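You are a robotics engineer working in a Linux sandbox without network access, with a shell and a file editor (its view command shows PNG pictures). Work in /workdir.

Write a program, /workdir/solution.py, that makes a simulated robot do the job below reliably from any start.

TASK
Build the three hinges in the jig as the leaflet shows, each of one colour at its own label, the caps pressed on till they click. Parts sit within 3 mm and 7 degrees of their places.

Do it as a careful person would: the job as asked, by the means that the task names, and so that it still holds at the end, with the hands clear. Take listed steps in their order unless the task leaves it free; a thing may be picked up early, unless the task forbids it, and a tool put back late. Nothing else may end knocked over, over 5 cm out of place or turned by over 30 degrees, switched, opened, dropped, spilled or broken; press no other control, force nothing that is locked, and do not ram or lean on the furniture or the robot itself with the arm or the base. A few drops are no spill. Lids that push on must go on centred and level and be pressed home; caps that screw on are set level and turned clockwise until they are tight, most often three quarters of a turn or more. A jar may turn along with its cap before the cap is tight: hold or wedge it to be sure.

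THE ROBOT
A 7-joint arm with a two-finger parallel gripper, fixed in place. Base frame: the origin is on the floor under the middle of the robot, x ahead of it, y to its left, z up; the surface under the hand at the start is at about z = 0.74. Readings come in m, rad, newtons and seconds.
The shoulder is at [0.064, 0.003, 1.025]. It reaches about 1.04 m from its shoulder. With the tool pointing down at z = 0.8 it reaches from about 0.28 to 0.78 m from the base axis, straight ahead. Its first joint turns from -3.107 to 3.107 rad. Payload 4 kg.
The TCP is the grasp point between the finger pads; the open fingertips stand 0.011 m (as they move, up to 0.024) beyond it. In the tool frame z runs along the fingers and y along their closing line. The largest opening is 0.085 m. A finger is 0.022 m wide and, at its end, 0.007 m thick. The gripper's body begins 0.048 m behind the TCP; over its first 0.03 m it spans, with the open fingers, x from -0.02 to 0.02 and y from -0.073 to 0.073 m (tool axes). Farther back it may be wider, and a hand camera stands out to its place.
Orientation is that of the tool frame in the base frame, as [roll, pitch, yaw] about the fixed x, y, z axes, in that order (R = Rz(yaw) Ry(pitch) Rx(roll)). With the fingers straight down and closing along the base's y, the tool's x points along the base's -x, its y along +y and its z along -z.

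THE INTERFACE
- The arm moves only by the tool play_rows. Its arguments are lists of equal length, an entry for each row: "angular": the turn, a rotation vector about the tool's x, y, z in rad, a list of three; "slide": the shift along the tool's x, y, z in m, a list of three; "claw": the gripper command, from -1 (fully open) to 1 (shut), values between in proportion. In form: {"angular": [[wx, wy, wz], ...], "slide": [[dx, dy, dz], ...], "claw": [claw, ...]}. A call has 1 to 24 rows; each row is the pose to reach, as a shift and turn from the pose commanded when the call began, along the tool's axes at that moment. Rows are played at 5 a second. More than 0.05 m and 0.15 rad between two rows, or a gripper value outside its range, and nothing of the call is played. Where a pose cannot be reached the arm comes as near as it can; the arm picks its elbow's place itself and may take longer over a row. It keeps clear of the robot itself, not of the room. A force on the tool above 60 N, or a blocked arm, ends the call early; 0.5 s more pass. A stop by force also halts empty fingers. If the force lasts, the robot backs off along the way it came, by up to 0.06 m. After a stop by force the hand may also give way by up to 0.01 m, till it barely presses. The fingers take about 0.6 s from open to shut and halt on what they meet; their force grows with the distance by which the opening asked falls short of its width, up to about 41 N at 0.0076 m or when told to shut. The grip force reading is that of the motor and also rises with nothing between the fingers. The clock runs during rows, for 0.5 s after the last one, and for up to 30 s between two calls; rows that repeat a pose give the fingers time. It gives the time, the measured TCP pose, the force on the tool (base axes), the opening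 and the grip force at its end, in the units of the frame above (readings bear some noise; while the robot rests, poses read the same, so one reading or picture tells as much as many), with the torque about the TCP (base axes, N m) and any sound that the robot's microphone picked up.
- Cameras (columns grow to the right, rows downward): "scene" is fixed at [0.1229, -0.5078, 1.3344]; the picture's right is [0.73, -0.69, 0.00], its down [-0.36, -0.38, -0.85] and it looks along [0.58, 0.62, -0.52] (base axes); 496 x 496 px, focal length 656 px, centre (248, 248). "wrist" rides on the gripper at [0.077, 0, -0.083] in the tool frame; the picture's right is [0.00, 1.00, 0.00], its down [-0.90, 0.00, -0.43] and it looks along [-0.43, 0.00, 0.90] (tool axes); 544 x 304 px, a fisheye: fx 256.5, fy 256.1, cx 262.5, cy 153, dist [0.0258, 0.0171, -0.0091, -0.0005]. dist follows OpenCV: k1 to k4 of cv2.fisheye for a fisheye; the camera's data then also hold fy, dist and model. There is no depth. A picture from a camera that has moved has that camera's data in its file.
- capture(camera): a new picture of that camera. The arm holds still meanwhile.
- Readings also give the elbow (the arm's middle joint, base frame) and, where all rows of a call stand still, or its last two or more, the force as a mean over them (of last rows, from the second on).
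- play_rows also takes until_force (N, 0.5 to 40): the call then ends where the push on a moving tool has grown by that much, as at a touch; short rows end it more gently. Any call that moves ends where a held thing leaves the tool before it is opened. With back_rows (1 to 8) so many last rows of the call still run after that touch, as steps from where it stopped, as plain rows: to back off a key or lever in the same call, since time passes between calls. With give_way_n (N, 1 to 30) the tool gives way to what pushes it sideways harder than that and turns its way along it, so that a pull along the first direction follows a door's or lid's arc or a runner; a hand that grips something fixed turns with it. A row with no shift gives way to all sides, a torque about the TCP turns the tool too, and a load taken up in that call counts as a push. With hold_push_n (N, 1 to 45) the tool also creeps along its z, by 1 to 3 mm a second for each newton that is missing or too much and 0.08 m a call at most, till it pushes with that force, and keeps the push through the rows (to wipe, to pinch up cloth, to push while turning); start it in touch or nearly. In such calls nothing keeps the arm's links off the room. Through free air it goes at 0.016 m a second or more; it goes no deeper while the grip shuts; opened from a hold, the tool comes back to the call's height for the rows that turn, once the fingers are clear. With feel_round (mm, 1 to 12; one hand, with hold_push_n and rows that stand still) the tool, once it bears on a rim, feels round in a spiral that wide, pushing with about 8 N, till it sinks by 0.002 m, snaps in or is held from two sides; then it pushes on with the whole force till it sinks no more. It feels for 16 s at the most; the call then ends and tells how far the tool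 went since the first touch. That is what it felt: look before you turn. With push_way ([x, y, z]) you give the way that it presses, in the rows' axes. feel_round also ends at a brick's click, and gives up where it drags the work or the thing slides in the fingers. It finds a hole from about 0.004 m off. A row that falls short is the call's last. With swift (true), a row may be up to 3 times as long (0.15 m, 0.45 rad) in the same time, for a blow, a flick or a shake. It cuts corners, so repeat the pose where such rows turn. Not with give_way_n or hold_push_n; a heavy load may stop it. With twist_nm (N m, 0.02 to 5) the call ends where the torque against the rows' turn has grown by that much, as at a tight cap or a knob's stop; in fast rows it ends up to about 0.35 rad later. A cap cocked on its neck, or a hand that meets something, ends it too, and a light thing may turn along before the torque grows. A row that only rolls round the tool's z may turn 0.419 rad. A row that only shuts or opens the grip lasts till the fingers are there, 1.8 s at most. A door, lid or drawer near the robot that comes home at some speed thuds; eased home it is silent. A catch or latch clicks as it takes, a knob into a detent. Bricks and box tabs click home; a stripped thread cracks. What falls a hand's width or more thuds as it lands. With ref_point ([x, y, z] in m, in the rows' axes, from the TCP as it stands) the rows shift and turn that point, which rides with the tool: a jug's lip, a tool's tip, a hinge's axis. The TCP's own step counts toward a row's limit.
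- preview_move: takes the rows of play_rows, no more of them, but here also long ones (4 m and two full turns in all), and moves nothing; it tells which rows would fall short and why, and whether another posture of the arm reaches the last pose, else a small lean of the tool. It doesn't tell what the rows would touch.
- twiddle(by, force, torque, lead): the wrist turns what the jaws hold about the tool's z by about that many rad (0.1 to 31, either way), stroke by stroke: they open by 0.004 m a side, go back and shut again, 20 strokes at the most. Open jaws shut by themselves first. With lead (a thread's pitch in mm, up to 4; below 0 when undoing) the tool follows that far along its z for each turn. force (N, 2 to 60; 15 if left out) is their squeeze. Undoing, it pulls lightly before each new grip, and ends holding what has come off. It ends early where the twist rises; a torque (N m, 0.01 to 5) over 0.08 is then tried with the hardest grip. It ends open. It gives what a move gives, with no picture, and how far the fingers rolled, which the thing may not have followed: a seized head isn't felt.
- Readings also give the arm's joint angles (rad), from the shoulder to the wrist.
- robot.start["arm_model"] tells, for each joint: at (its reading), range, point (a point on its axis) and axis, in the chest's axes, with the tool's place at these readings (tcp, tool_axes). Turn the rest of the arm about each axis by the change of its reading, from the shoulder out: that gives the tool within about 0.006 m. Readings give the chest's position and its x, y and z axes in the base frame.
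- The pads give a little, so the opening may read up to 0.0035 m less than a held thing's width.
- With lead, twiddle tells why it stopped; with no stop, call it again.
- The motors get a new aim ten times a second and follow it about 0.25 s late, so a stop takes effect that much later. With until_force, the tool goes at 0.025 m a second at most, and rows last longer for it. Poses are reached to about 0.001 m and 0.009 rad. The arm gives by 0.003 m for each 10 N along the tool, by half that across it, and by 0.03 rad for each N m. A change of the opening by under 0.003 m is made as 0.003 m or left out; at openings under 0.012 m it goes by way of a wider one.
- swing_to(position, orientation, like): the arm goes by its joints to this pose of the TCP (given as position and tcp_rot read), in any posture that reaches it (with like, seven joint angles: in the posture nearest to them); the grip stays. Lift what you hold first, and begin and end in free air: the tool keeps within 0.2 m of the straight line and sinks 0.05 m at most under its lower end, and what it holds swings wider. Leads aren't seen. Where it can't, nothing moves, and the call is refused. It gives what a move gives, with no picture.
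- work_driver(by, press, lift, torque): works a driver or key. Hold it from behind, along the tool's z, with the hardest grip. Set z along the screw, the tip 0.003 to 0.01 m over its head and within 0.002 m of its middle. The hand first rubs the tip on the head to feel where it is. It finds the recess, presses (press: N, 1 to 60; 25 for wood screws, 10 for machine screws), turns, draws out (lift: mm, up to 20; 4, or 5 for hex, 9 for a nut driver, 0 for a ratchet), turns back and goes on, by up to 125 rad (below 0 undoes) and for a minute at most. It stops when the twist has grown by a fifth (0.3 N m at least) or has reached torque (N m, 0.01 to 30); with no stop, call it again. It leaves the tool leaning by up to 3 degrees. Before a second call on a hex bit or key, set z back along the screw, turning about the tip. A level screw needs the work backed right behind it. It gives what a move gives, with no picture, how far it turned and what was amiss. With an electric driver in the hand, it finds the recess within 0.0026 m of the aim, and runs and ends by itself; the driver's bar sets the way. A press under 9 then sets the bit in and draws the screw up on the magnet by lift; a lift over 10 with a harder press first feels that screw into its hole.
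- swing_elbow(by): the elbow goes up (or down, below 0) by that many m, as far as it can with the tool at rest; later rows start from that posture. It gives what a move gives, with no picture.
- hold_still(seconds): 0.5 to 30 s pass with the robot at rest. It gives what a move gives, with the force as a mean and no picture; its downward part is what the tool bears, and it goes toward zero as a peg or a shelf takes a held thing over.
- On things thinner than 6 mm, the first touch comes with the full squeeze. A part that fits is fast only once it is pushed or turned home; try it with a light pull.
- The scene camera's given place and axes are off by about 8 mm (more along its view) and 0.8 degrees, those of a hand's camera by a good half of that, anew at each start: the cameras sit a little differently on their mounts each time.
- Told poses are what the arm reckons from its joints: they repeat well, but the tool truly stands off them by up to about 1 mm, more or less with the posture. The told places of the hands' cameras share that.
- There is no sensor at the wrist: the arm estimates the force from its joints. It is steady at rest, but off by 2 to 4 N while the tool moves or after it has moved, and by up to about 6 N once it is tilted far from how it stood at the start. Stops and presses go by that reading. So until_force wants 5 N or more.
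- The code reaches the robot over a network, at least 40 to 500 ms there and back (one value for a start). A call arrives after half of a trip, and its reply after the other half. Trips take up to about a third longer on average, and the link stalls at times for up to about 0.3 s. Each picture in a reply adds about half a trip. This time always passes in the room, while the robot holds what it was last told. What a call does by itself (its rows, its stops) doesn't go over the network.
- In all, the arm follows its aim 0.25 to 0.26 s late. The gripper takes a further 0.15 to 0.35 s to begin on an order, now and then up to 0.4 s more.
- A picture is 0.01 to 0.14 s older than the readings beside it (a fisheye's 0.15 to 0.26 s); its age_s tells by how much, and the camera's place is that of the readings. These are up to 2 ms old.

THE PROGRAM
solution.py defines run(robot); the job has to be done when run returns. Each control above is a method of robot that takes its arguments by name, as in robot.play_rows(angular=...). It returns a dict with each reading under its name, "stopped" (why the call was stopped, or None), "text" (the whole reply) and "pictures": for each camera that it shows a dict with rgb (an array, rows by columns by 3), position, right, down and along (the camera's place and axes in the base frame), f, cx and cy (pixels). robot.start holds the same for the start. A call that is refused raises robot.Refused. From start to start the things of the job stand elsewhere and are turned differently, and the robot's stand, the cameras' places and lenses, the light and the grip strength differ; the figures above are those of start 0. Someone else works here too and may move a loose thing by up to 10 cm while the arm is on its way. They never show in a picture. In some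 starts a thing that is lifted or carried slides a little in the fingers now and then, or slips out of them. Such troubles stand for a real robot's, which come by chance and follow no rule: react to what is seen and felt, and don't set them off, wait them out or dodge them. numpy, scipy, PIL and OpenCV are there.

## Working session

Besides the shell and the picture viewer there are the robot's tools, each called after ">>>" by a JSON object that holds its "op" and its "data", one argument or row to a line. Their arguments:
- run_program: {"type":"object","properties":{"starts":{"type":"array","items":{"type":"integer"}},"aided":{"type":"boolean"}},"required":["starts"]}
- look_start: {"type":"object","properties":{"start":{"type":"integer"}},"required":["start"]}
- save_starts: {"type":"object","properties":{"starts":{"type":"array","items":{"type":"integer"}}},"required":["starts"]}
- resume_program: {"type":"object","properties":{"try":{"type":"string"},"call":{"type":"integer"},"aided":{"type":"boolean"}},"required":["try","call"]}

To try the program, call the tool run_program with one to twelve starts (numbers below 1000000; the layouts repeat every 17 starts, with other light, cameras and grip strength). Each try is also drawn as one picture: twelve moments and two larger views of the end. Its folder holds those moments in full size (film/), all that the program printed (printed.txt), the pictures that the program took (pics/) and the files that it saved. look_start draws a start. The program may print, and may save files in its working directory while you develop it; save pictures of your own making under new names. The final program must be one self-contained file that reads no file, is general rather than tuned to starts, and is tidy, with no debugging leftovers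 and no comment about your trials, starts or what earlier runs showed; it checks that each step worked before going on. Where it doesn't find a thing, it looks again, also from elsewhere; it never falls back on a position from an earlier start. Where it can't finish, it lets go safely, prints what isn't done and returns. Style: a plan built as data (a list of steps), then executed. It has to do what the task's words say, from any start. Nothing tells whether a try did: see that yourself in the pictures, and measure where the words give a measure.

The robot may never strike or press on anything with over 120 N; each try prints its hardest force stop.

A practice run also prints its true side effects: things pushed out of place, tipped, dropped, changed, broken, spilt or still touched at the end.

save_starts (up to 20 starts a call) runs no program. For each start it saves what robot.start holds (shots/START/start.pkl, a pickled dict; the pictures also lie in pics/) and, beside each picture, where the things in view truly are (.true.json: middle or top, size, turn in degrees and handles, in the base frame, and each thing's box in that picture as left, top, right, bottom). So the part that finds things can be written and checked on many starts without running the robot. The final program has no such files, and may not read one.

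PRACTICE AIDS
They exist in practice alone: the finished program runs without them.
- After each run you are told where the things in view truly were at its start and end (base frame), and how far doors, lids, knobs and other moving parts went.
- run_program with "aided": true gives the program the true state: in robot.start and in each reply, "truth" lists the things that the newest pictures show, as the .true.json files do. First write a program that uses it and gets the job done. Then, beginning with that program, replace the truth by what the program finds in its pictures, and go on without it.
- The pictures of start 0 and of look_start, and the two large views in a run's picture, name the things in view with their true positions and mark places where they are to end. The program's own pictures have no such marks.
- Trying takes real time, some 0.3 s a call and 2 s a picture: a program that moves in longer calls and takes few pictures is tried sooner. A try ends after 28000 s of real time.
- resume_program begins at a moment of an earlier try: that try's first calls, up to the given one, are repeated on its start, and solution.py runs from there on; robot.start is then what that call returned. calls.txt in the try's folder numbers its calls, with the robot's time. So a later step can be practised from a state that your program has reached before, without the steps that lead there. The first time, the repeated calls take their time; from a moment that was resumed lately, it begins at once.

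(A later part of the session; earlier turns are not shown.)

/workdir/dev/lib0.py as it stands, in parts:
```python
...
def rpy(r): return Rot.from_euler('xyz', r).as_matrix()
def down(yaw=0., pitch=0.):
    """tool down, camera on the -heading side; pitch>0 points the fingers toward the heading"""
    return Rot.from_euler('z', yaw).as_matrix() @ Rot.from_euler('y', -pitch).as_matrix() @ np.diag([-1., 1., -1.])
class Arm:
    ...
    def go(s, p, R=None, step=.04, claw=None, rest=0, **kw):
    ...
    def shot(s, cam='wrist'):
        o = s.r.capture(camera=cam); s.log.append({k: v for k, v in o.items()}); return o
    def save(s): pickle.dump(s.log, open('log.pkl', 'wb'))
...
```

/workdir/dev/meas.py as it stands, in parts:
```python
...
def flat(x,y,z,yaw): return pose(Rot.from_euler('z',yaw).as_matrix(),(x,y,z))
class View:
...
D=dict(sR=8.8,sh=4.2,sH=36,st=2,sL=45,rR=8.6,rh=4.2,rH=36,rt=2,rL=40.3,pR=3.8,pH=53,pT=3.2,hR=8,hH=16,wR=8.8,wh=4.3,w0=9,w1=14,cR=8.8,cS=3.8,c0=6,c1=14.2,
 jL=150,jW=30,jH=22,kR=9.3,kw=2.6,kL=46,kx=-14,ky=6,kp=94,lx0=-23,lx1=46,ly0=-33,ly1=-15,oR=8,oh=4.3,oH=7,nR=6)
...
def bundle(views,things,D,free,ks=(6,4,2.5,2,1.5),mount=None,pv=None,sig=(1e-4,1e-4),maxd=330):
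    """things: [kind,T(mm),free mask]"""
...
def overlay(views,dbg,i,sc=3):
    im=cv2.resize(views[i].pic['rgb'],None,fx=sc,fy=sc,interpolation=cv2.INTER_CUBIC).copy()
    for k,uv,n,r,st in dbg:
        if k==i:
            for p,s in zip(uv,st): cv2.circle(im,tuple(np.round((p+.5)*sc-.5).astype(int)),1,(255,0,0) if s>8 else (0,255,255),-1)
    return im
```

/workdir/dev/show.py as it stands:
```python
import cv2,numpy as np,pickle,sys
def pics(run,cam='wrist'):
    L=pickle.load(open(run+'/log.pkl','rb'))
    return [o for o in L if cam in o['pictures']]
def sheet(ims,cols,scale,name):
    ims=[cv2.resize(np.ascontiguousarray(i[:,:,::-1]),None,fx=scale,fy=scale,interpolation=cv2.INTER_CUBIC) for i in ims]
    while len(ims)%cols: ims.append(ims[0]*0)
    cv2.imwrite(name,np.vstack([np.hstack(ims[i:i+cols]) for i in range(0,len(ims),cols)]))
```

View /workdir/tmp/a.png

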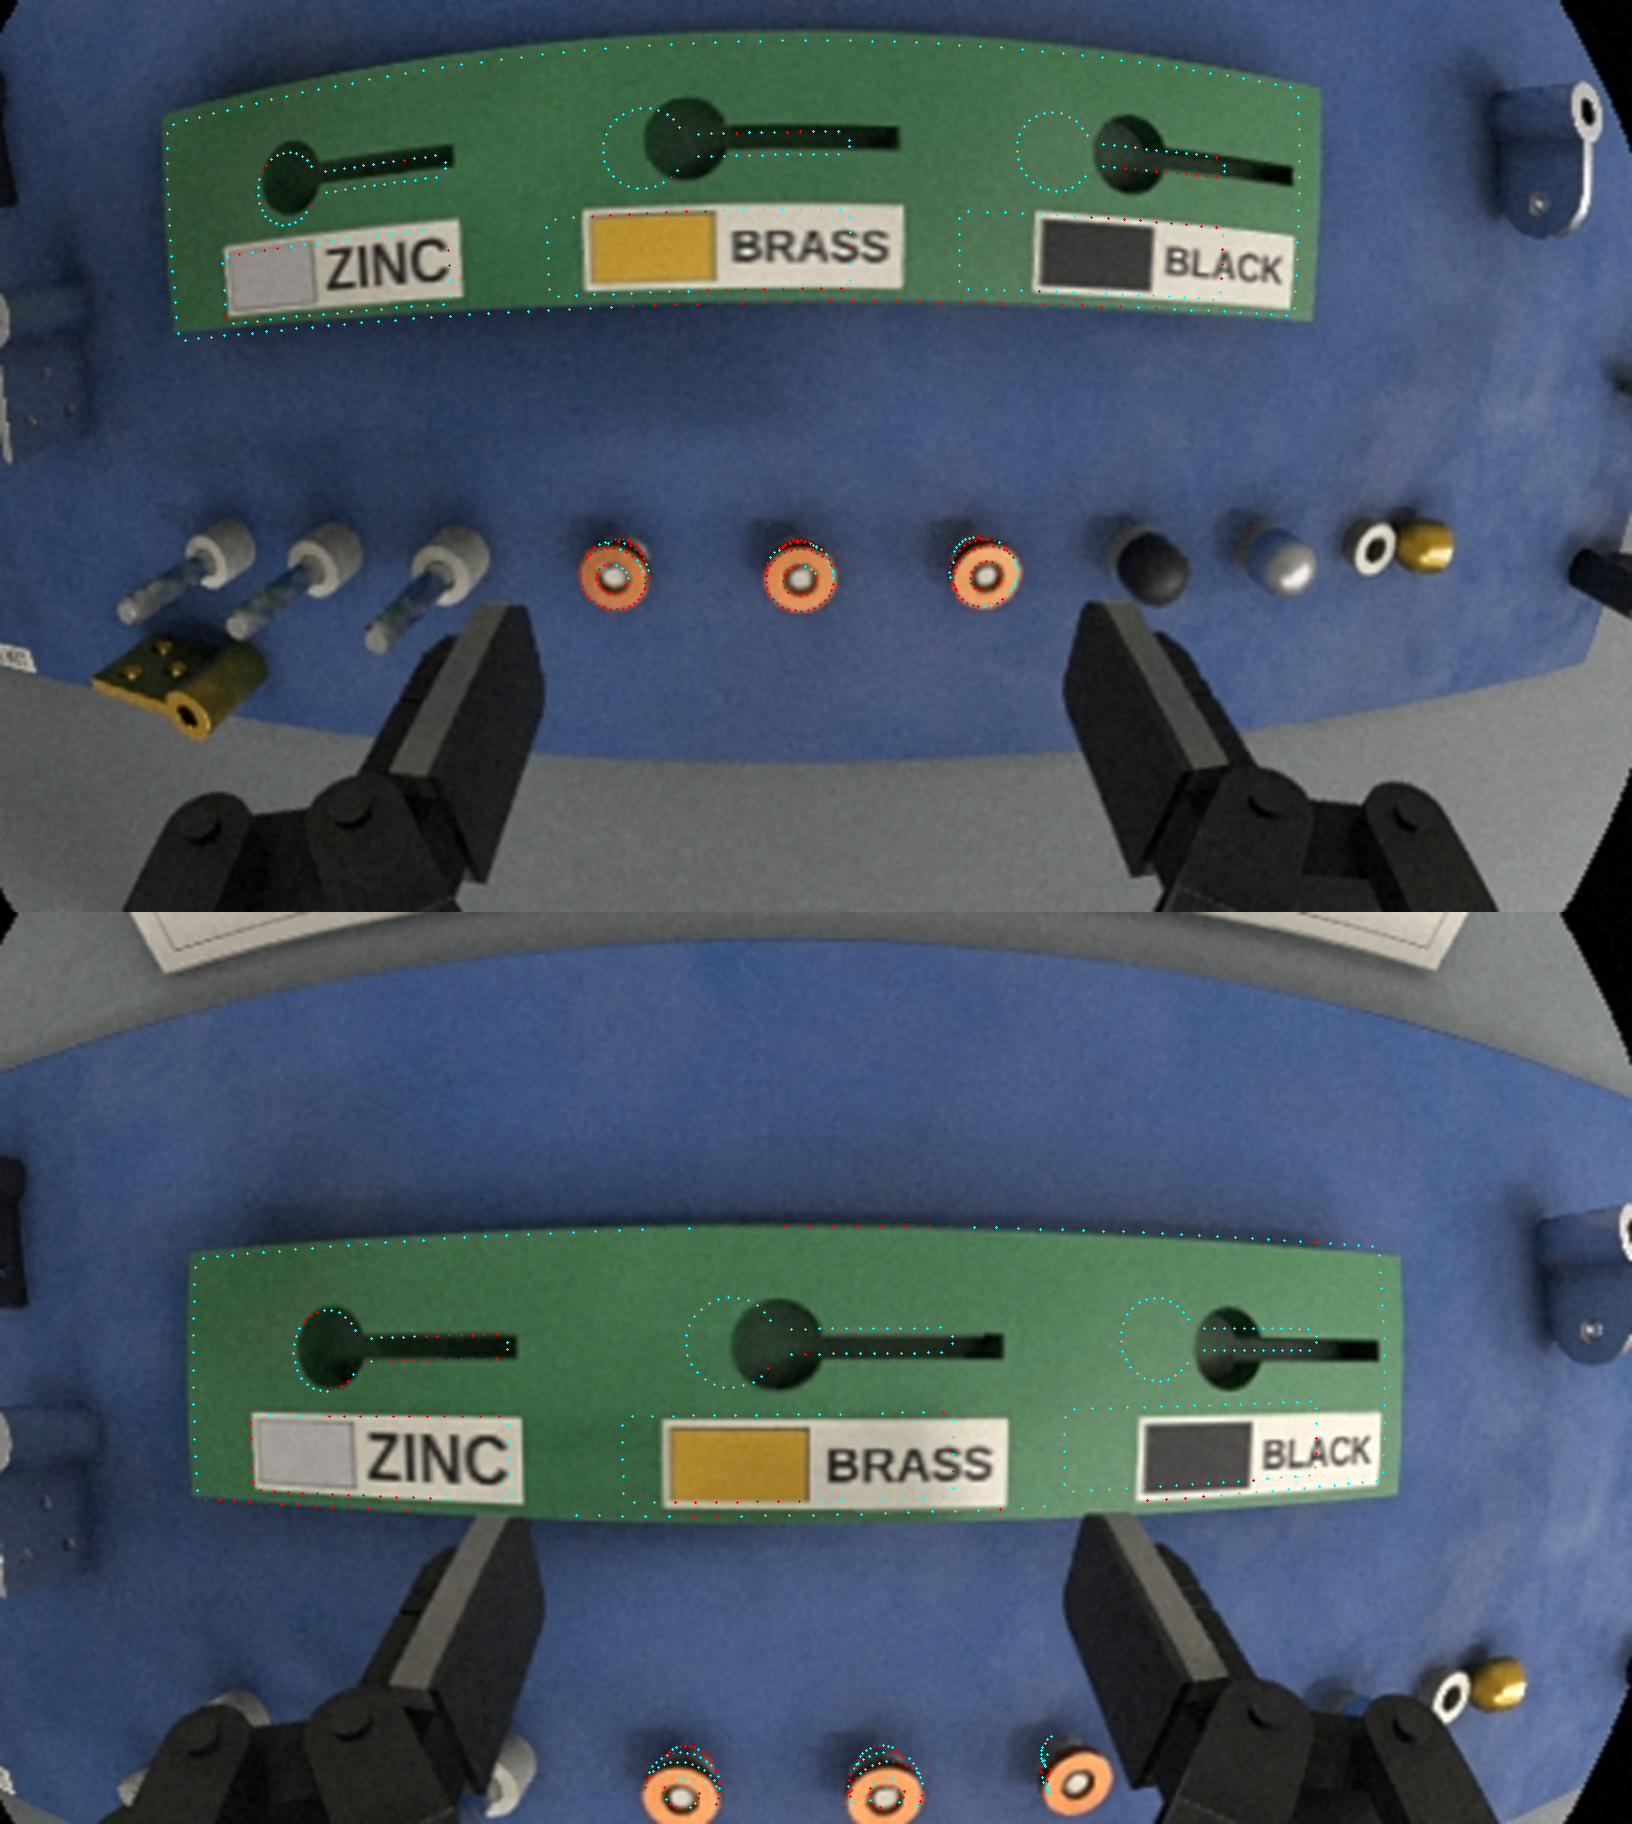

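```bash
cd /workdir; cat > dev/m1.py <<'E'
import sys;sys.path.insert(0,'dev')
from meas import *
from show import *
W=pics('runs/004_start0')[7:]+pics('runs/003_start0')[10:]
views=[View(o['pictures']['wrist']) for o in W]
A=[1]*6;F=[1,1,1,0,0,0];Y=[1,1,1,0,0,1]
D.update(kx=-4,kp=104,ky=6)
jig=['jig',flat(690,130,750,-np.pi/2),Y]
th=[['washer',flat(590,y,750,0),F] for y in(62,110,158)]
m,pv,dbg=bundle(views,th+[jig],D,[],ks=(6,5,4,3,3),mount=np.array([-2.,1,0,5,5,5]))
m,pv,dbg=bundle(views,th+[jig],D,[k for k in D if k[0] in 'jkl'],ks=(3,3,2,2),mount=m)
th+=[['pin',flat(590,y,750,0),F] for y in(206,248,290)]
th+=[['square',flat(x-18*np.cos(np.radians(a)),y-18*np.sin(np.radians(a)),750,np.radians(a)),Y] for x,y,a in[(654,352,174),(548,316,83),(737,391,-162)]]
th+=[['round',flat(x-16*np.cos(np.radians(a)),y-16*np.sin(np.radians(a)),750,np.radians(a)),Y] for x,y,a in[(717,-120,180),(645,-226,80),(573,-230,-84)]]
th+=[['cap',flat(590,y,751,0),F] for y in(14,-29)]+[['holder',flat(590,-72,750,0),F]]
th+=[jig]
m,pv,dbg=bundle(views,th,D,[],ks=(3,2,2),mount=m,sig=(.3,1))
m,pv,dbg=bundle(views,th,D,list(D),ks=(2,2,1.5,1.5,1.5),mount=m,pv=pv,sig=(.3,1))
for t in th: print(t[0],t[1][:3,3],np.degrees(Rot.from_matrix(t[1][:3,:3]).as_rotvec()))
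print({k:round(float(v),2) for k,v in D.items()})
print(pv)
pickle.dump((m,pv,th,D),open('tmp/m1.pkl','wb'))
sheet([overlay(views,dbg,i) for i in (0,12)],1,1,'tmp/a.png')
E
time python3 dev/m1.py
```

```text
6 med res 1.377 13923 [-2.626  0.236  0.164  2.426  5.884  4.102]
5 med res 0.968 13830 [-3.049 -0.28   0.523  0.606  6.292  3.166]
4 med res 0.633 13743 [-3.217 -0.589  0.987 -0.585  5.977  2.382]
3 med res 0.451 13471 [-3.115 -0.783  1.457 -1.437  4.844  1.702]
3 med res 0.362 13386 [-2.896 -0.908  1.804 -2.059  3.398  1.165]
3 med res 0.315 13338 [-2.742 -0.997  2.053 -2.557  2.425  0.799]
3 med res 0.254 13384 [-2.681 -1.026  2.158 -2.733  2.032  0.61 ]
2 med res 0.226 13055 [-2.659 -1.041  2.208 -2.829  1.897  0.516]
2 med res 0.220 13031 [-2.646 -1.049  2.237 -2.883  1.83   0.453]
3 med res 0.377 25636 [-2.653 -1.019  2.21  -2.952  2.028  0.268]
2 med res 0.251 25100 [-2.625 -1.005  2.277 -2.945  1.935  0.193]
2 med res 0.232 25086 [-2.611 -1.009  2.326 -2.947  1.888  0.203]
2 med res 0.228 25080 [-2.626 -1.029  2.22  -3.044  1.922  0.398]
2 med res 0.157 25087 [-2.623 -1.035  2.248 -3.055  1.917  0.389]
1.5 med res 0.138 24728 [-2.619 -1.033  2.271 -3.037  1.889  0.37 ]
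1.5 med res 0.134 24705 [-2.617 -1.037  2.285 -3.044  1.876  0.353]
1.5 med res 0.134 24703 [-2.617 -1.036  2.29  -3.037  1.87   0.343]
washer [589.522  61.359 749.49 ] [0. 0. 0.]
washer [589.521 109.308 749.589] [0. 0. 0.]
washer [589.553 157.256 749.622] [0. 0. 0.]
pin [589.643 205.241 751.03 ] [0. 0. 0.]
pin [589.674 247.228 751.088] [0. 0. 0.]
pin [589.68  289.186 751.046] [0. 0. 0.]
square [671.604 348.988 750.935] [  0.      0.    173.439]
square [545.854 297.331 751.285] [ 0.    0.   83.03]
square [753.549 396.042 750.646] [  -0.      -0.    -162.233]
round [ 732.299 -120.433  750.445] [  -0.      -0.    -179.695]
round [ 641.485 -241.372  750.313] [ 0.    0.   79.74]
round [ 570.534 -214.395  750.55 ] [  0.      0.    -84.094]
cap [589.523  13.492 752.664] [0. 0. 0.]
cap [589.522 -29.354 752.582] [0. 0. 0.]
holder [589.502 -72.465 750.647] [0. 0. 0.]
jig [689.451 129.363 752.691] [ -0.    -0.   -90.03]
{'sR': 8.85, 'sh': 3.82, 'sH': 35.17, 'st': 2.35, 'sL': 44.77, 'rR': 8.88, 'rh': 4.06, 'rH': 35.48, 'rt': 2.16, 'rL': 39.64, 'pR': 3.94, 'pH': 52.42, 'pT': 2.91, 'hR': 8.54, 'hH': 15.24, 'wR': 8.87, 'wh': 4.46, 'w0': 10.3, 'w1': 14.58, 'cR': 8.74, 'cS': 4.03, 'c0': 5.68, 'c1': 13.1, 'jL': 149.73, 'jW': 29.94, 'jH': 19.6, 'kR': 9.19, 'kw': 2.59, 'kL': 45.89, 'kx': -4.92, 'ky': 6.0, 'kp': 103.96, 'lx0': -23.29, 'lx1': 47.05, 'ly0': -33.03, 'ly1': -14.68, 'oR': 8.47, 'oh': 4.22, 'oH': 7.56, 'nR': 5.98}
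[[ 0.149 -0.107 -0.121  0.114  0.723  0.353]
 [-0.153 -0.07  -0.1    0.458  0.248 -0.243]
 [-0.034  0.059  0.286  0.684 -0.44  -0.346]
 [-0.13  -0.115  0.138  0.355 -1.384 -0.497]
 [-0.024  0.016 -0.02   0.285 -0.003 -0.635]
 [ 0.226 -0.012 -0.264  0.103  0.821  0.064]
 [-0.     0.189 -0.322 -0.609 -0.11   0.179]
 [-0.087  0.137  0.104 -0.614 -0.297 -0.274]
 [-0.018 -0.012  0.125 -0.583 -0.56  -0.229]
 [ 0.048  0.19  -0.368 -0.707  0.233  0.047]
 [ 0.209 -0.025 -0.001  0.092  0.507  0.183]
 [-0.115 -0.143 -0.288  0.418 -0.192 -0.678]
 [ 0.231 -0.089  0.062 -0.21   1.282  1.294]
 [ 0.014  0.281  0.099 -0.264  0.275 -0.132]
 [-0.043 -0.028  0.007  0.318  0.204  0.281]
 [ 0.061 -0.031  0.144  0.067  0.09  -0.162]
 [-0.166  0.089 -0.146 -0.056  0.201 -0.358]
 [-0.191 -0.044 -0.018 -0.154  0.16  -0.089]
 [ 0.013 -0.007 -0.059 -0.12   0.225  0.187]
 [-0.222 -0.075  0.055  0.166 -0.2   -0.48 ]
 [-0.202  0.008  0.138  0.336 -0.411 -0.261]
 [ 0.015 -0.06   0.143  0.064  0.368 -0.185]
 [ 0.127 -0.095  0.161  0.467  0.518 -1.132]
 [-0.119  0.013  0.319  0.374  0.418 -0.22 ]
 [-0.274 -0.18   0.1   -0.067 -0.913  0.238]
 [-0.061  0.048  0.125 -0.237 -1.04   0.494]
 [-0.021 -0.15   0.416  0.066 -1.076 -0.061]
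 [ 0.159  0.001 -0.178 -0.213 -0.032  0.484]
 [ 0.256 -0.078 -0.081 -0.142 -0.068  0.555]
 [ 0.022 -0.006  0.067  0.061 -0.133 -0.126]
 [-0.222  0.055 -0.218 -0.342 -0.62   0.394]
 [ 0.383  0.043 -0.203  0.018  1.112  0.8  ]
 [-0.061 -0.071  0.118  0.258 -0.702  0.674]
 [ 0.23   0.268 -0.22  -0.386  0.798 -0.119]]
real	0m17.312s
user	0m17.145s
sys	0m0.180s
```

View /workdir/tmp/a.png

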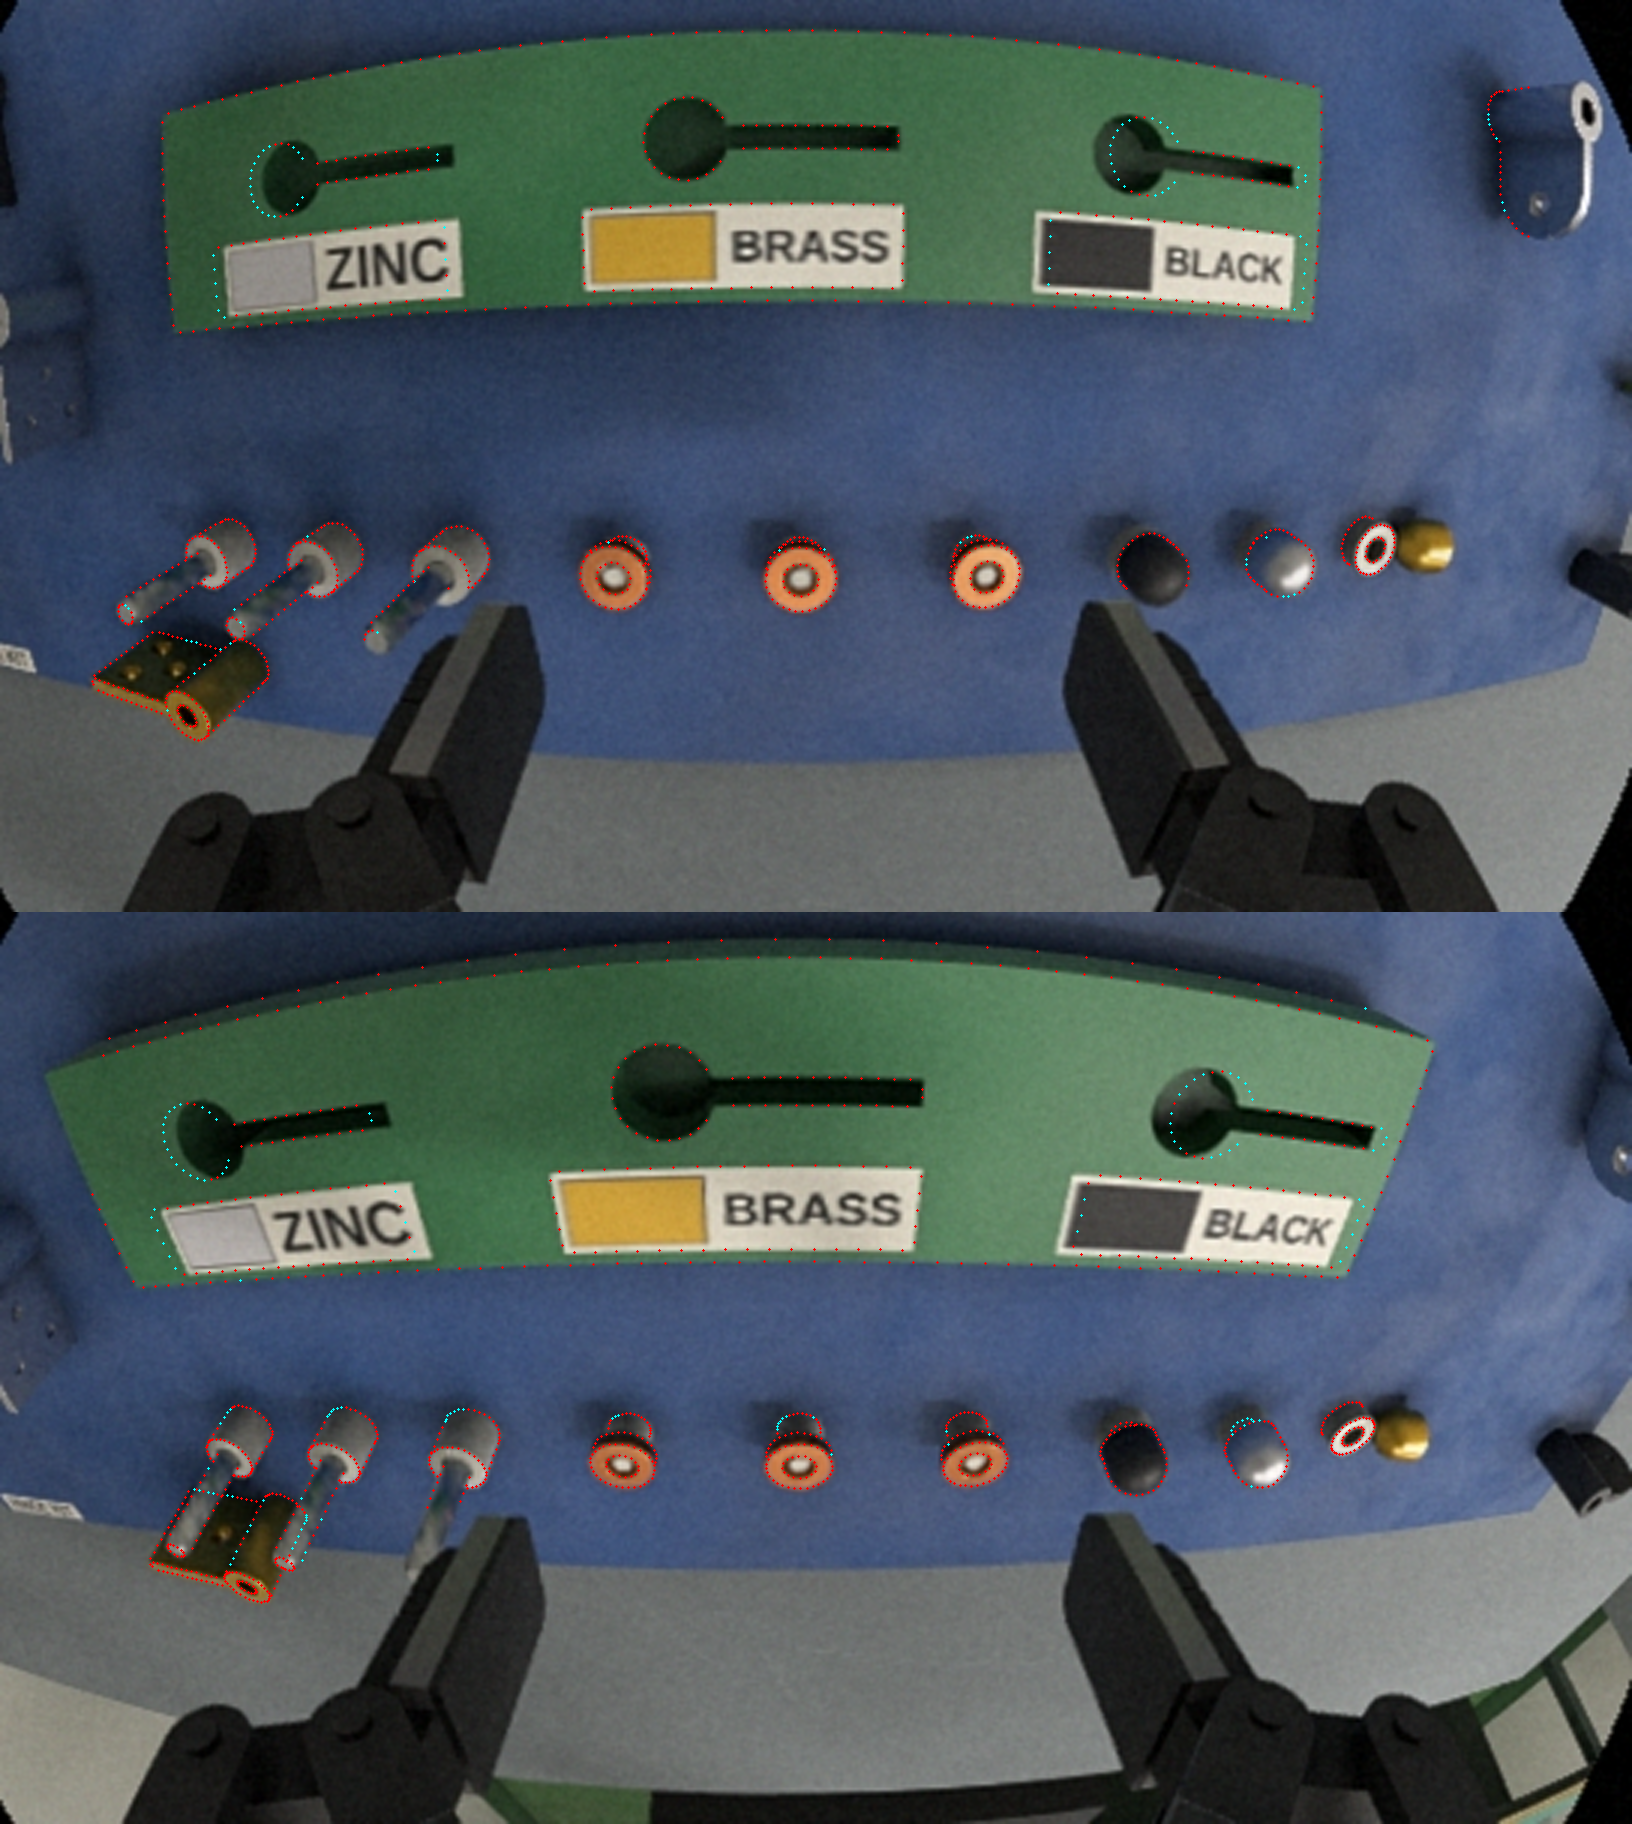

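```bash
cd /workdir; cat > dev/m2.py <<'E'
import sys;sys.path.insert(0,'dev')
from meas import *
from show import *
W=pics('runs/004_start0')[7:]+pics('runs/003_start0')[10:]
views=[View(o['pictures']['wrist']) for o in W]
m,pv,th,D=pickle.load(open('tmp/m1.pkl','rb'))
D['kp']=100
m,pv,dbg=bundle(views,th,D,list(D),ks=(2,2,1.5,1.5,1.5),mount=m,pv=pv,sig=(.3,1))
for t in th: print(t[0],t[1][:3,3],np.degrees(Rot.from_matrix(t[1][:3,:3]).as_rotvec()))
print({k:round(float(v),2) for k,v in D.items()})
pickle.dump((m,pv,th,D),open('tmp/m2.pkl','wb'))
E
time python3 dev/m2.py
```

```text
2 med res 0.132 25995 [-2.621 -1.034  2.287 -3.012  1.893  0.311]
2 med res 0.133 26010 [-2.623 -1.033  2.285 -3.002  1.899  0.317]
1.5 med res 0.131 25736 [-2.62  -1.028  2.286 -2.98   1.88   0.342]
1.5 med res 0.131 25748 [-2.619 -1.025  2.29  -2.959  1.873  0.34 ]
1.5 med res 0.131 25747 [-2.618 -1.025  2.294 -2.956  1.868  0.34 ]
washer [589.527  61.354 749.617] [0. 0. 0.]
washer [589.528 109.299 749.714] [0. 0. 0.]
washer [589.56  157.246 749.74 ] [0. 0. 0.]
pin [589.646 205.239 751.014] [0. 0. 0.]
pin [589.677 247.222 751.075] [0. 0. 0.]
pin [589.685 289.18  751.036] [0. 0. 0.]
square [671.593 348.961 751.017] [  0.      0.    173.423]
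square [545.862 297.308 751.312] [ 0.     0.    83.039]
square [753.527 396.019 750.725] [  -0.      -0.    -162.225]
round [ 732.289 -120.442  750.457] [  -0.      -0.    -179.693]
round [ 641.497 -241.374  750.322] [ 0.     0.    79.743]
round [ 570.544 -214.405  750.558] [  0.      0.    -84.115]
cap [589.527  13.484 754.666] [0. 0. 0.]
cap [589.502 -29.362 754.591] [0. 0. 0.]
holder [589.508 -72.471 750.595] [0. 0. 0.]
jig [689.458 129.355 752.689] [ -0.     -0.    -90.032]
{'sR': 8.86, 'sh': 3.82, 'sH': 35.13, 'st': 2.35, 'sL': 44.75, 'rR': 8.89, 'rh': 4.06, 'rH': 35.46, 'rt': 2.17, 'rL': 39.61, 'pR': 3.94, 'pH': 52.46, 'pT': 2.88, 'hR': 8.54, 'hH': 15.24, 'wR': 8.87, 'wh': 4.46, 'w0': 10.17, 'w1': 14.45, 'cR': 8.74, 'cS': 5.49, 'c0': 3.66, 'c1': 11.08, 'jL': 149.73, 'jW': 29.95, 'jH': 19.6, 'kR': 9.19, 'kw': 2.59, 'kL': 45.9, 'kx': -4.94, 'ky': 6.0, 'kp': 99.91, 'lx0': -23.29, 'lx1': 47.06, 'ly0': -33.04, 'ly1': -14.68, 'oR': 8.47, 'oh': 4.22, 'oH': 7.6, 'nR': 6.13}
real	0m8.672s
user	0m8.686s
sys	0m0.127s
```

```bash
cd /workdir; cat >> dev/lib0.py <<'E'
def claw_of(w): return float(np.clip(1-2*w/.085,-1,1))
def say(a,tag):
    o=a.last;Rm = rpy(o['tcp_rot'])
    extra=[l for l in o['text'].split('\n') if l.split(':')[0] not in ('t','position','tcp_rot','force','wrist_torque','gripper_width','gripper_force','joint angles','elbow','chest position','chest axes',"joints allow a turn about the tool's z of",'mean force')]
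    print(tag, 't', o['t'], 'pos',o['position'],'err', np.round((np.array(o['position'])-a.p)*1e3,1), np.round(Rot.from_matrix(Rm@a.R.T).as_rotvec()*1e3,0), 'F',o['force'], 'w',o['gripper_width'],o['gripper_force'], o['stopped'],extra)
def exact(a,p,R):
    a.go(p,R,rest=1)
    for i in range(3):
        e=np.array(a.last['position'])-p
        if np.linalg.norm(e[:2])<.00025: break
        a.go(a.p-e,rest=1)
def _shot(s,cam='wrist',tag=''):
    o=s.r.capture(camera=cam); s.log.append({**s.last,**o,'tag':tag,'cmd':(s.p.copy(),s.R.copy())}); return o
Arm.shot=_shot
def turn_to(a,p,h0,h1,pitch=0):
    n=max(1,int(abs(h1-h0)/120)+1);p0=a.p.copy()
    for k in range(1,n+1): a.go(p0+(np.array(p)-p0)*k/n,down(math.radians(h0+(h1-h0)*k/n),pitch))
E
cat dev/lib0.py > solution.py; cat >> solution.py <<'E'
def run(robot):
    a = Arm(robot)
    p=np.array([.5,0.05,1.03]); R=down(math.pi)
    a.last = robot.swing_to(position=p.tolist(), orientation=Rot.from_matrix(R).as_euler('xyz').tolist(), like=[0.1,.5,0,1.4,0,1.25,0])
    a.p,a.R=p,R
    H=[180]
    def over(xy,h,z=.9):
        a.go([a.p[0],a.p[1],max(z,a.p[2]) if 0 else z]); turn_to(a,[xy[0],xy[1],z],H[0],h); H[0]=h
    def pick(xy,h,tip,w,tag):
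        over(xy,h); z=tip+.0244
        exact(a,np.array([*xy,z+.03]),a.R); a.go(a.p,claw=claw_of(w),rest=2); say(a,tag+' above'); a.shot(tag=tag+' above')
        a.go(a.p-[0,0,.03],step=.01,rest=1); say(a,tag+' down')
        a.go(a.p,claw=1,rest=4); say(a,tag+' shut'); a.shot(tag=tag+' shut')
        a.go(a.p+[0,0,.03],step=.01,rest=1); say(a,tag+' up'); a.shot(tag=tag+' up')
    def put(xy,h,z0,dz,w,tag,force=6):
        over(xy,h,.92); exact(a,np.array([*xy,z0]),a.R); say(a,tag+' hover'); a.shot(tag=tag+' hover')
        a.go(a.p-[0,0,dz],step=.004,until_force=force); say(a,tag+' touch')
        a.go(a.p,rest=2); say(a,tag+' rest'); a.shot(tag=tag+' in')
        a.go(a.p,claw=claw_of(w),rest=3); say(a,tag+' open')
        a.go(a.p+[0,0,.035],step=.01,rest=1); o=a.shot(tag=tag+' left')
        print([(t['name'],t['centre'],t['yaw'],t['tilt'],t['foot_top_z']) for t in o['truth'] if abs(t['centre'][0]-.695)<.02 and abs(t['centre'][1]-.13)<.05])
    K=(.69546,.1343)
    pick((.54586,.29731),83,.770,.04,'sq'); put(K,270,.7944+.022+.005,.03,.03,'sq')
    pick((.58965,.20524),180,.789,.03,'pin'); put(K,180,.8134+.05+.005,.05,.02,'pin')
    pick((.58953,.1093),180,.7585,.035,'washer'); put(K,180,.7829+.08,.05,.03,'washer')
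    pick((.6415,-.24137),79.74,.770,.04,'rd'); put(K,90,.7944+.085,.05,.03,'rd')
    pick((.5895,-.02936),180,.7595,.035,'cap'); put(K,180,.7839+.1,.03,.03,'cap',force=8)
    a.go(a.p,claw=1,rest=3)
    for f in (8,15,25,35):
        a.go(a.p-[0,0,.03],step=.003,until_force=f); say(a,'press %d'%f)
        a.go(a.p,rest=2); say(a,' rest')
        a.go(a.p+[0,0,.012])
    a.go(a.p+[0,0,.03],claw=-1,rest=2);a.shot(tag='end')
    a.save()
E
```

```text
(no output)
```

>>> {"op": "run_program", "data": {
  "starts": [0],
  "aided": true
}}

```text
start 0: the program ran to its end; ended at 234 s after 139 calls; force stops 0; side effects: none; picture: runs/005_start0/film.png
truly, at the start (base frame, m): hinge jig middle [0.69, 0.13, 0.761], turned -90.0 degrees; square hinge leaf middle [0.654, 0.352, 0.768], turned 174.0 degrees; hinge pin middle [0.59, 0.29, 0.776], turned -90.0 degrees; bearing washer middle [0.59, 0.158, 0.761], turned -90.0 degrees; round hinge leaf middle [0.717, -0.12, 0.768], turned -180.0 degrees; square hinge leaf middle [0.548, 0.316, 0.768], turned 83.0 degrees; hinge pin middle [0.59, 0.248, 0.776], turned -90.0 degrees; bearing washer middle [0.59, 0.11, 0.761], turned -90.0 degrees; round hinge leaf middle [0.645, -0.226, 0.768], turned 80.0 degrees; square hinge leaf middle [0.737, 0.391, 0.768], turned -162.0 degrees; hinge pin middle [0.59, 0.206, 0.776], turned -90.0 degrees; bearing washer middle [0.59, 0.062, 0.761], turned -90.0 degrees; round hinge leaf middle [0.573, -0.23, 0.768], turned -84.0 degrees; hinge cap middle [0.59, -0.029, 0.762], turned -90.0 degrees; hinge cap middle [0.591, -0.095, 0.759], turned 4.0 degrees; hinge cap middle [0.59, 0.014, 0.762], turned -90.0 degrees
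truly, at the end (base frame, m): hinge jig middle [0.69, 0.13, 0.761], turned -90.0 degrees; square hinge leaf middle [0.654, 0.352, 0.768], turned 174.0 degrees; hinge pin middle [0.59, 0.29, 0.776], turned -90.0 degrees; bearing washer middle [0.59, 0.158, 0.761], turned -90.0 degrees; round hinge leaf middle [0.717, -0.12, 0.768], turned -180.0 degrees; square hinge leaf middle [0.696, 0.117, 0.778], turned -90.0 degrees; hinge pin middle [0.59, 0.248, 0.776], turned -90.0 degrees; bearing washer middle [0.696, 0.135, 0.798], turned -89.0 degrees; round hinge leaf middle [0.696, 0.15, 0.819], turned 90.0 degrees; square hinge leaf middle [0.737, 0.391, 0.768], turned -162.0 degrees; bearing washer middle [0.59, 0.062, 0.761], turned -90.0 degrees; round hinge leaf middle [0.573, -0.23, 0.768], turned -84.0 degrees; hinge cap middle [0.696, 0.135, 0.842], turned -90.0 degrees; hinge cap middle [0.591, -0.095, 0.759], turned 4.0 degrees; hinge cap middle [0.59, 0.014, 0.762], turned -90.0 degrees; hinge kit board middle [0.66, 0.13, 0.753], turned -90.0 degrees
7] w 0.018 40.4 stopped in row 8: the force on the tool changed by as much as was asked; the commanded pose now lies on the row's line, as far along as the tool got ["stopped in row 8: the force on the tool changed by as much as was asked; the commanded pose now lies on the row's line, as far along as the tool got"]
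cap rest t 198.8 pos [0.6965, 0.1346, 0.8642] err [0.  0.2 0.1] [-0. -2. -0.] F [-1.4, -0.8, 0.9] w 0.018 41.0 None []
cap open t 201.5 pos [0.6966, 0.1346, 0.8642] err [0.1 0.2 0.1] [ 2. -2.  0.] F [-1.2, -0.7, 1.0] w 0.0302 0.1 None []
[('hinge jig', [0.69, 0.13, 0.761], -90.0, 0, [0.75, 0.772]), ('square hinge leaf', [0.696, 0.117, 0.778], -90.0, 0, [0.76, 0.796]), ('bearing washer', [0.696, 0.135, 0.798], -90.0, 0, [0.796, 0.801]), ('round hinge leaf', [0.696, 0.15, 0.819], 90.0, 0, [0.801, 0.837]), ('hinge pin', [0.696, 0.135, 0.801], -90.0, 1, [0.774, 0.827]), ('hinge cap', [0.697, 0.135, 0.843], -90.0, 0, [0.831, 0.854])]
press 8 t 209.3 pos [0.6959, 0.1348, 0.8779] err [0. 0. 0.] [0. 0. 0.] F [-0.7, 0.4, 1.3] w 0.0 30.9 stopped in row 11: the force on the tool changed by as much as was asked; the commanded pose now lies on the row's line, as far along as the tool got ["stopped in row 11: the force on the tool changed by as much as was asked; the commanded pose now lies on the row's line, as far along as the tool got"]
 rest t 211.8 pos [0.696, 0.1349, 0.8778] err [ 0.1  0.1 -0.1] [ 2. -0.  0.] F [-0.7, 0.4, 2.4] w 0.0 31.3 None []
press 15 t 216.6 pos [0.6965, 0.1351, 0.878] err [0. 0. 0.] [0. 0. 0.] F [-2.2, -1.1, 3.9] w 0.0 31.4 stopped in row 10: the force on the tool changed by as much as was asked; the commanded pose now lies on the row's line, as far along as the tool got ["stopped in row 10: the force on the tool changed by as much as was asked; the commanded pose now lies on the row's line, as far along as the tool got"]
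 rest t 218.1 pos [0.6963, 0.1348, 0.878] err [-0.2 -0.3  0. ] [-7.  3.  2.] F [-1.4, -0.9, 3.2] w 0.0 31.2 None []
press 25 t 222.3 pos [0.6998, 0.1355, 0.8769] err [ 3.3  0.4 16.9] [ -4. -16.  -0.] F [-2.0, -1.4, 22.9] w 0.0 30.8 None []
 rest t 223.9 pos [0.6998, 0.1355, 0.8769] err [ 3.3  0.4 16.9] [ -4. -16.  -0.] F [-2.0, -1.3, 22.8] w 0.0 31.3 None []
press 35 t 228.1 pos [0.7038, 0.1357, 0.8758] err [ 7.3  0.6 33.8] [  3. -35.   0.] F [-4.0, -1.4, 41.7] w 0.0 30.8 None ['heard: snap']
 rest t 229.8 pos [0.7043, 0.1357, 0.8759] err [ 7.8  0.6 33.9] [  3. -37.   0.] F [-3.3, -1.4, 41.4] w 0.0 31.4 None []
```

```bash
cd /workdir; cat runs/005*/printed.txt | cut -c1-600
```

```text
sq above t 17.2 pos [0.5459, 0.2971, 0.8252] err [ 0.  -0.2  0.8] [-3. -1.  3.] F [-2.1, 0.3, 0.8] w 0.0396 0.0 None []
sq down t 19.7 pos [0.5459, 0.2979, 0.7942] err [ 0.   0.6 -0.2] [-3.  1.  3.] F [-1.7, -0.5, 1.5] w 0.0396 0.0 None []
sq shut t 22.2 pos [0.546, 0.2979, 0.7946] err [0.1 0.6 0.2] [-3. -1.  3.] F [-1.4, -0.3, 1.7] w 0.0173 41.0 None []
sq up t 24.8 pos [0.5459, 0.297, 0.8246] err [ 0.  -0.3  0.2] [-3. -1.  3.] F [-0.8, -0.9, -1.5] w 0.0173 40.6 None []
sq hover t 39.5 pos [0.6955, 0.1342, 0.821] err [0.4 0.1 0. ] [ 2. -2. -2.] F [-2.1, -1.0, 0.2] w 0.0173 40.6 None []
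sq touch t 42.5 pos [0.6954, 0.1342, 0.8042] err [0. 0. 0.] [0. 0. 0.] F [-0.4, 0.1, 2.4] w 0.0173 40.8 stopped in row 7: the force on the tool changed by as much as was asked; the commanded pose now lies on the row's line, as far along as the tool got ["stopped in row 7: the force on the tool changed by as much as was asked; the commanded pose now lies on the row's line, as far along as the tool got"]
sq rest t 44.0 pos [0.6954, 0.1342, 0.8042] err [0. 0. 0.] [0. 0. 0.] F [-0.4, -0.1, 2.3] w 0.0173 40.9 None []
sq open t 46.9 pos [0.6954, 0.1342, 0.8043] err [0.  0.  0.1] [0. 0. 0.] F [-0.5, 0.0, 2.4] w 0.0302 0.0 None []
[('hinge jig', [0.69, 0.13, 0.761], -90.0, 0, [0.75, 0.772]), ('square hinge leaf', [0.696, 0.116, 0.778], -90.0, 0, [0.76, 0.796])]
pin above t 57.2 pos [0.5899, 0.2052, 0.8438] err [ 0.2 -0.   0.4] [-4. -0.  6.] F [-1.4, 0.7, 1.5] w 0.0302 0.0 None []
pin down t 59.9 pos [0.5901, 0.2045, 0.813] err [ 0.4 -0.7 -0.4] [-4. -0.  6.] F [-1.5, -1.7, 2.9] w 0.0302 0.2 None []
pin shut t 62.4 pos [0.5901, 0.2047, 0.8135] err [ 0.4 -0.5  0.1] [-2. -0.  6.] F [-1.5, -1.5, 3.1] w 0.0079 40.8 None []
pin up t 64.9 pos [0.5894, 0.2045, 0.8434] err [-0.2 -0.7  0. ] [-4. -0.  6.] F [-1.4, -2.0, 0.5] w 0.0079 41.2 None []
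pin hover t 74.1 pos [0.6963, 0.1343, 0.8687] err [ 0.5 -0.1 -0.2] [-4. -0.  5.] F [-2.3, -0.9, 1.3] w 0.0079 40.5 None []
pin touch t 77.8 pos [0.6962, 0.1346, 0.8373] err [0. 0. 0.] [0. 0. 0.] F [-1.2, 0.2, 1.9] w 0.0079 41.0 stopped in row 11: the force on the tool changed by as much as was asked; the commanded pose now lies on the row's line, as far along as the tool got ["stopped in row 11: the force on the tool changed by as much as was asked; the commanded pose now lies on the row's line, as far along as the tool got"]
pin rest t 79.3 pos [0.6963, 0.1346, 0.8373] err [0.1 0.  0. ] [0. 0. 0.] F [-1.1, 0.2, 1.6] w 0.0079 40.7 None []
pin open t 82.0 pos [0.6963, 0.1346, 0.8373] err [0.1 0.  0. ] [0. 0. 0.] F [-0.9, 0.2, 1.5] w 0.0205 0.1 None []
[('hinge jig', [0.69, 0.13, 0.761], -90.0, 0, [0.75, 0.772]), ('square hinge leaf', [0.696, 0.117, 0.778], -90.0, 0, [0.76, 0.796]), ('hinge pin', [0.696, 0.135, 0.8], -90.0, 0, [0.774, 0.827])]
washer above t 95.0 pos [0.589, 0.1094, 0.8131] err [-0.5  0.2  0.2] [-2.  0. -5.] F [-1.0, -0.3, 0.5] w 0.0356 0.0 None []
washer down t 97.7 pos [0.5892, 0.1091, 0.7828] err [-0.3 -0.1 -0.1] [-2.  0. -5.] F [-1.6, -1.5, 2.5] w 0.0356 0.0 None []
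washer shut t 100.0 pos [0.5892, 0.1091, 0.783] err [-0.3 -0.1  0.1] [-2.  0. -5.] F [-1.5, -1.7, 2.7] w 0.018 40.5 None []
washer up t 102.7 pos [0.589, 0.1093, 0.8133] err [-0.5  0.1  0.4] [-2.  0. -5.] F [-1.8, -1.4, 0.1] w 0.018 40.7 None []
washer hover t 111.9 pos [0.6955, 0.1337, 0.8624] err [-0.1 -0.7 -0.1] [ 2.  2. -6.] F [-1.4, -0.8, -0.5] w 0.018 41.4 None []
washer touch t 116.1 pos [0.6958, 0.1342, 0.8201] err [0. 0. 0.] [0. 0. 0.] F [-0.2, 0.5, 2.3] w 0.018 41.0 stopped in row 13: the force on the tool changed by as much as was asked; the commanded pose now lies on the row's line, as far along as the tool got ["stopped in row 13: the force on the tool changed by as much as was asked; the commanded pose now lies on the row's line, as far along as the tool got"]
washer rest t 117.6 pos [0.6956, 0.1342, 0.8201] err [-0.2  0.   0. ] [0. 0. 0.] F [-0.3, 0.4, 1.7] w 0.018 40.6 None []
washer open t 120.4 pos [0.6956, 0.1342, 0.8201] err [-0.2  0.   0. ] [0. 0. 0.] F [-0.2, 0.3, 1.7] w 0.0295 0.0 None []
[('hinge jig', [0.69, 0.13, 0.761], -90.0, 0, [0.75, 0.772]), ('square hinge leaf', [0.696, 0.117, 0.778], -90.0, 0, [0.76, 0.796]), ('bearing washer', [0.696, 0.134, 0.798], -90.0, 0, [0.796, 0.801]), ('hinge pin', [0.696, 0.135, 0.8], -90.0, 0, [0.774, 0.827])]
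rd above t 136.7 pos [0.6408, -0.2415, 0.8243] err [-1.1  0.5  0. ] [ 0.  1. -1.] F [-1.6, 0.7, 1.0] w 0.0407 0.0 None []
rd down t 139.3 pos [0.6414, -0.2416, 0.7933] err [-0.5  0.4 -1. ] [ 0.  2. -1.] F [0.5, -0.6, 2.8] w 0.0407 0.1 None []
rd shut t 142.1 pos [0.6415, -0.2418, 0.7938] err [-0.4  0.2 -0.5] [-2.  1. -1.] F [0.5, -0.7, 2.9] w 0.0173 41.1 None []
rd up t 144.6 pos [0.641, -0.2419, 0.8238] err [-0.9  0.1 -0.5] [-2.  1. -1.] F [-1.7, -2.0, -1.6] w 0.0173 40.8 None []
rd hover t 155.3 pos [0.6959, 0.1348, 0.8793] err [ 0.1  0.5 -0.4] [-2.  1.  2.] F [-0.7, -0.1, -0.1] w 0.0173 40.6 None []
rd touch t 159.0 pos [0.6958, 0.1343, 0.8448] err [0. 0. 0.] [0. 0. 0.] F [-0.7, -1.4, 3.1] w 0.0173 41.2 stopped in row 11: the force on the tool changed by as much as was asked; the commanded pose now lies on the row's line, as far along as the tool got ["stopped in row 11: the force on the tool changed by as much as was asked; the commanded pose now lies on the row's line, as far along as the tool got"]
rd rest t 160.7 pos [0.6958, 0.1342, 0.8447] err [ 0.  -0.1 -0.1] [0. 0. 0.] F [-0.8, -1.1, 2.3] w 0.0173 40.5 None []
rd open t 163.3 pos [0.6958, 0.1342, 0.8447] err [ 0.  -0.1 -0.1] [0. 0. 0.] F [-0.6, -1.2, 2.4] w 0.0302 0.1 None []
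[('hinge jig', [0.69, 0.13, 0.761], -90.0, 0, [0.75, 0.772]), ('square hinge leaf', [0.696, 0.117, 0.778], -90.0, 0, [0.76, 0.796]), ('bearing washer', [0.696, 0.135, 0.799], -90.0, 0, [0.796, 0.801]), ('round hinge leaf', [0.696, 0.151, 0.819], 90.0, 2, [0.8, 0.838]), ('hinge pin', [0.696, 0.135, 0.801], -90.0, 1, [0.774, 0.827])]
cap above t 175.4 pos [0.5894, -0.0295, 0.8142] err [-1.   0.3 -0.5] [ 4. -3. -1.] F [-1.1, -0.1, 1.7] w 0.0356 0.1 None []
cap down t 177.8 pos [0.5894, -0.0296, 0.7843] err [-1.   0.2 -0.4] [ 4. -1. -1.] F [-2.0, -1.0, 2.2] w 0.0356 0.1 None []
cap shut t 180.2 pos [0.5894, -0.0295, 0.7836] err [-1.   0.3 -1.1] [ 4. -3. -1.] F [-1.7, -0.9, 2.8] w 0.018 40.9 None []
cap up t 182.8 pos [0.59, -0.0295, 0.814] err [-0.4  0.3 -0.7] [ 4. -3. -1.] F [-0.9, 0.0, -0.4] w 0.018 40.7 None []
cap hover t 193.8 pos [0.696, 0.1349, 0.8838] err [0.3 0.3 0.3] [ 2. -3. -1.] F [-1.7, -2.2, -0.9] w 0.018 40.9 None []
cap touch t 197.1 pos [0.6965, 0.1344, 0.8641] err [0. 0. 0.] [0. 0. 0.] F [-1.4, -0.9, 1.7] w 0.018 40.4 stopped in row 8: the force on the tool changed by as much as was asked; the commanded pose now lies on the row's line, as far along as the tool got ["stopped in row 8: the force on the tool changed by as much as was asked; the commanded pose now lies on the row's line, as far along as the tool got"]
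cap rest t 198.8 pos [0.6965, 0.1346, 0.8642] err [0.  0.2 0.1] [-0. -2. -0.] F [-1.4, -0.8, 0.9] w 0.018 41.0 None []
cap open t 201.5 pos [0.6966, 0.1346, 0.8642] err [0.1 0.2 0.1] [ 2. -2.  0.] F [-1.2, -0.7, 1.0] w 0.0302 0.1 None []
[('hinge jig', [0.69, 0.13, 0.761], -90.0, 0, [0.75, 0.772]), ('square hinge leaf', [0.696, 0.117, 0.778], -90.0, 0, [0.76, 0.796]), ('bearing washer', [0.696, 0.135, 0.798], -90.0, 0, [0.796, 0.801]), ('round hinge leaf', [0.696, 0.15, 0.819], 90.0, 0, [0.801, 0.837]), ('hinge pin', [0.696, 0.135, 0.801], -90.0, 1, [0.774, 0.827]), ('hinge cap', [0.697, 0.135, 0.843], -90.0, 0, [0.831, 0.854])]
press 8 t 209.3 pos [0.6959, 0.1348, 0.8779] err [0. 0. 0.] [0. 0. 0.] F [-0.7, 0.4, 1.3] w 0.0 30.9 stopped in row 11: the force on the tool changed by as much as was asked; the commanded pose now lies on the row's line, as far along as the tool got ["stopped in row 11: the force on the tool changed by as much as was asked; the commanded pose now lies on the row's line, as far along as the tool got"]
 rest t 211.8 pos [0.696, 0.1349, 0.8778] err [ 0.1  0.1 -0.1] [ 2. -0.  0.] F [-0.7, 0.4, 2.4] w 0.0 31.3 None []
press 15 t 216.6 pos [0.6965, 0.1351, 0.878] err [0. 0. 0.] [0. 0. 0.] F [-2.2, -1.1, 3.9] w 0.0 31.4 stopped in row 10: the force on the tool changed by as much as was asked; the commanded pose now lies on the row's line, as far along as the tool got ["stopped in row 10: the force on the tool changed by as much as was asked; the commanded pose now lies on the row's line, as far along as the tool got"]
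 rest t 218.1 pos [0.6963, 0.1348, 0.878] err [-0.2 -0.3  0. ] [-7.  3.  2.] F [-1.4, -0.9, 3.2] w 0.0 31.2 None []
press 25 t 222.3 pos [0.6998, 0.1355, 0.8769] err [ 3.3  0.4 16.9] [ -4. -16.  -0.] F [-2.0, -1.4, 22.9] w 0.0 30.8 None []
 rest t 223.9 pos [0.6998, 0.1355, 0.8769] err [ 3.3  0.4 16.9] [ -4. -16.  -0.] F [-2.0, -1.3, 22.8] w 0.0 31.3 None []
press 35 t 228.1 pos [0.7038, 0.1357, 0.8758] err [ 7.3  0.6 33.8] [  3. -35.   0.] F [-4.0, -1.4, 41.7] w 0.0 30.8 None ['heard: snap']
 rest t 229.8 pos [0.7043, 0.1357, 0.8759] err [ 7.8  0.6 33.9] [  3. -37.   0.] F [-3.3, -1.4, 41.4] w 0.0 31.4 None []
```

```bash
cd /workdir; python3 -c "
import sys;sys.path.insert(0,'dev')
from show import *
W=pics('runs/005_start0')
ims=[]
for o in W:
    if o['tag'].split()[-1] in ('above','hover','in','left','end'):
        im=o['pictures']['wrist']['rgb'][110:304,170:370].copy();cv2.putText(im,o['tag'],(3,12),0,.4,(255,255,0),1);ims.append(im)
sheet(ims[:12],4,2.4,'tmp/a.png');sheet(ims[12:],4,2.4,'tmp/b.png')
"
```

```text
(no output)
```

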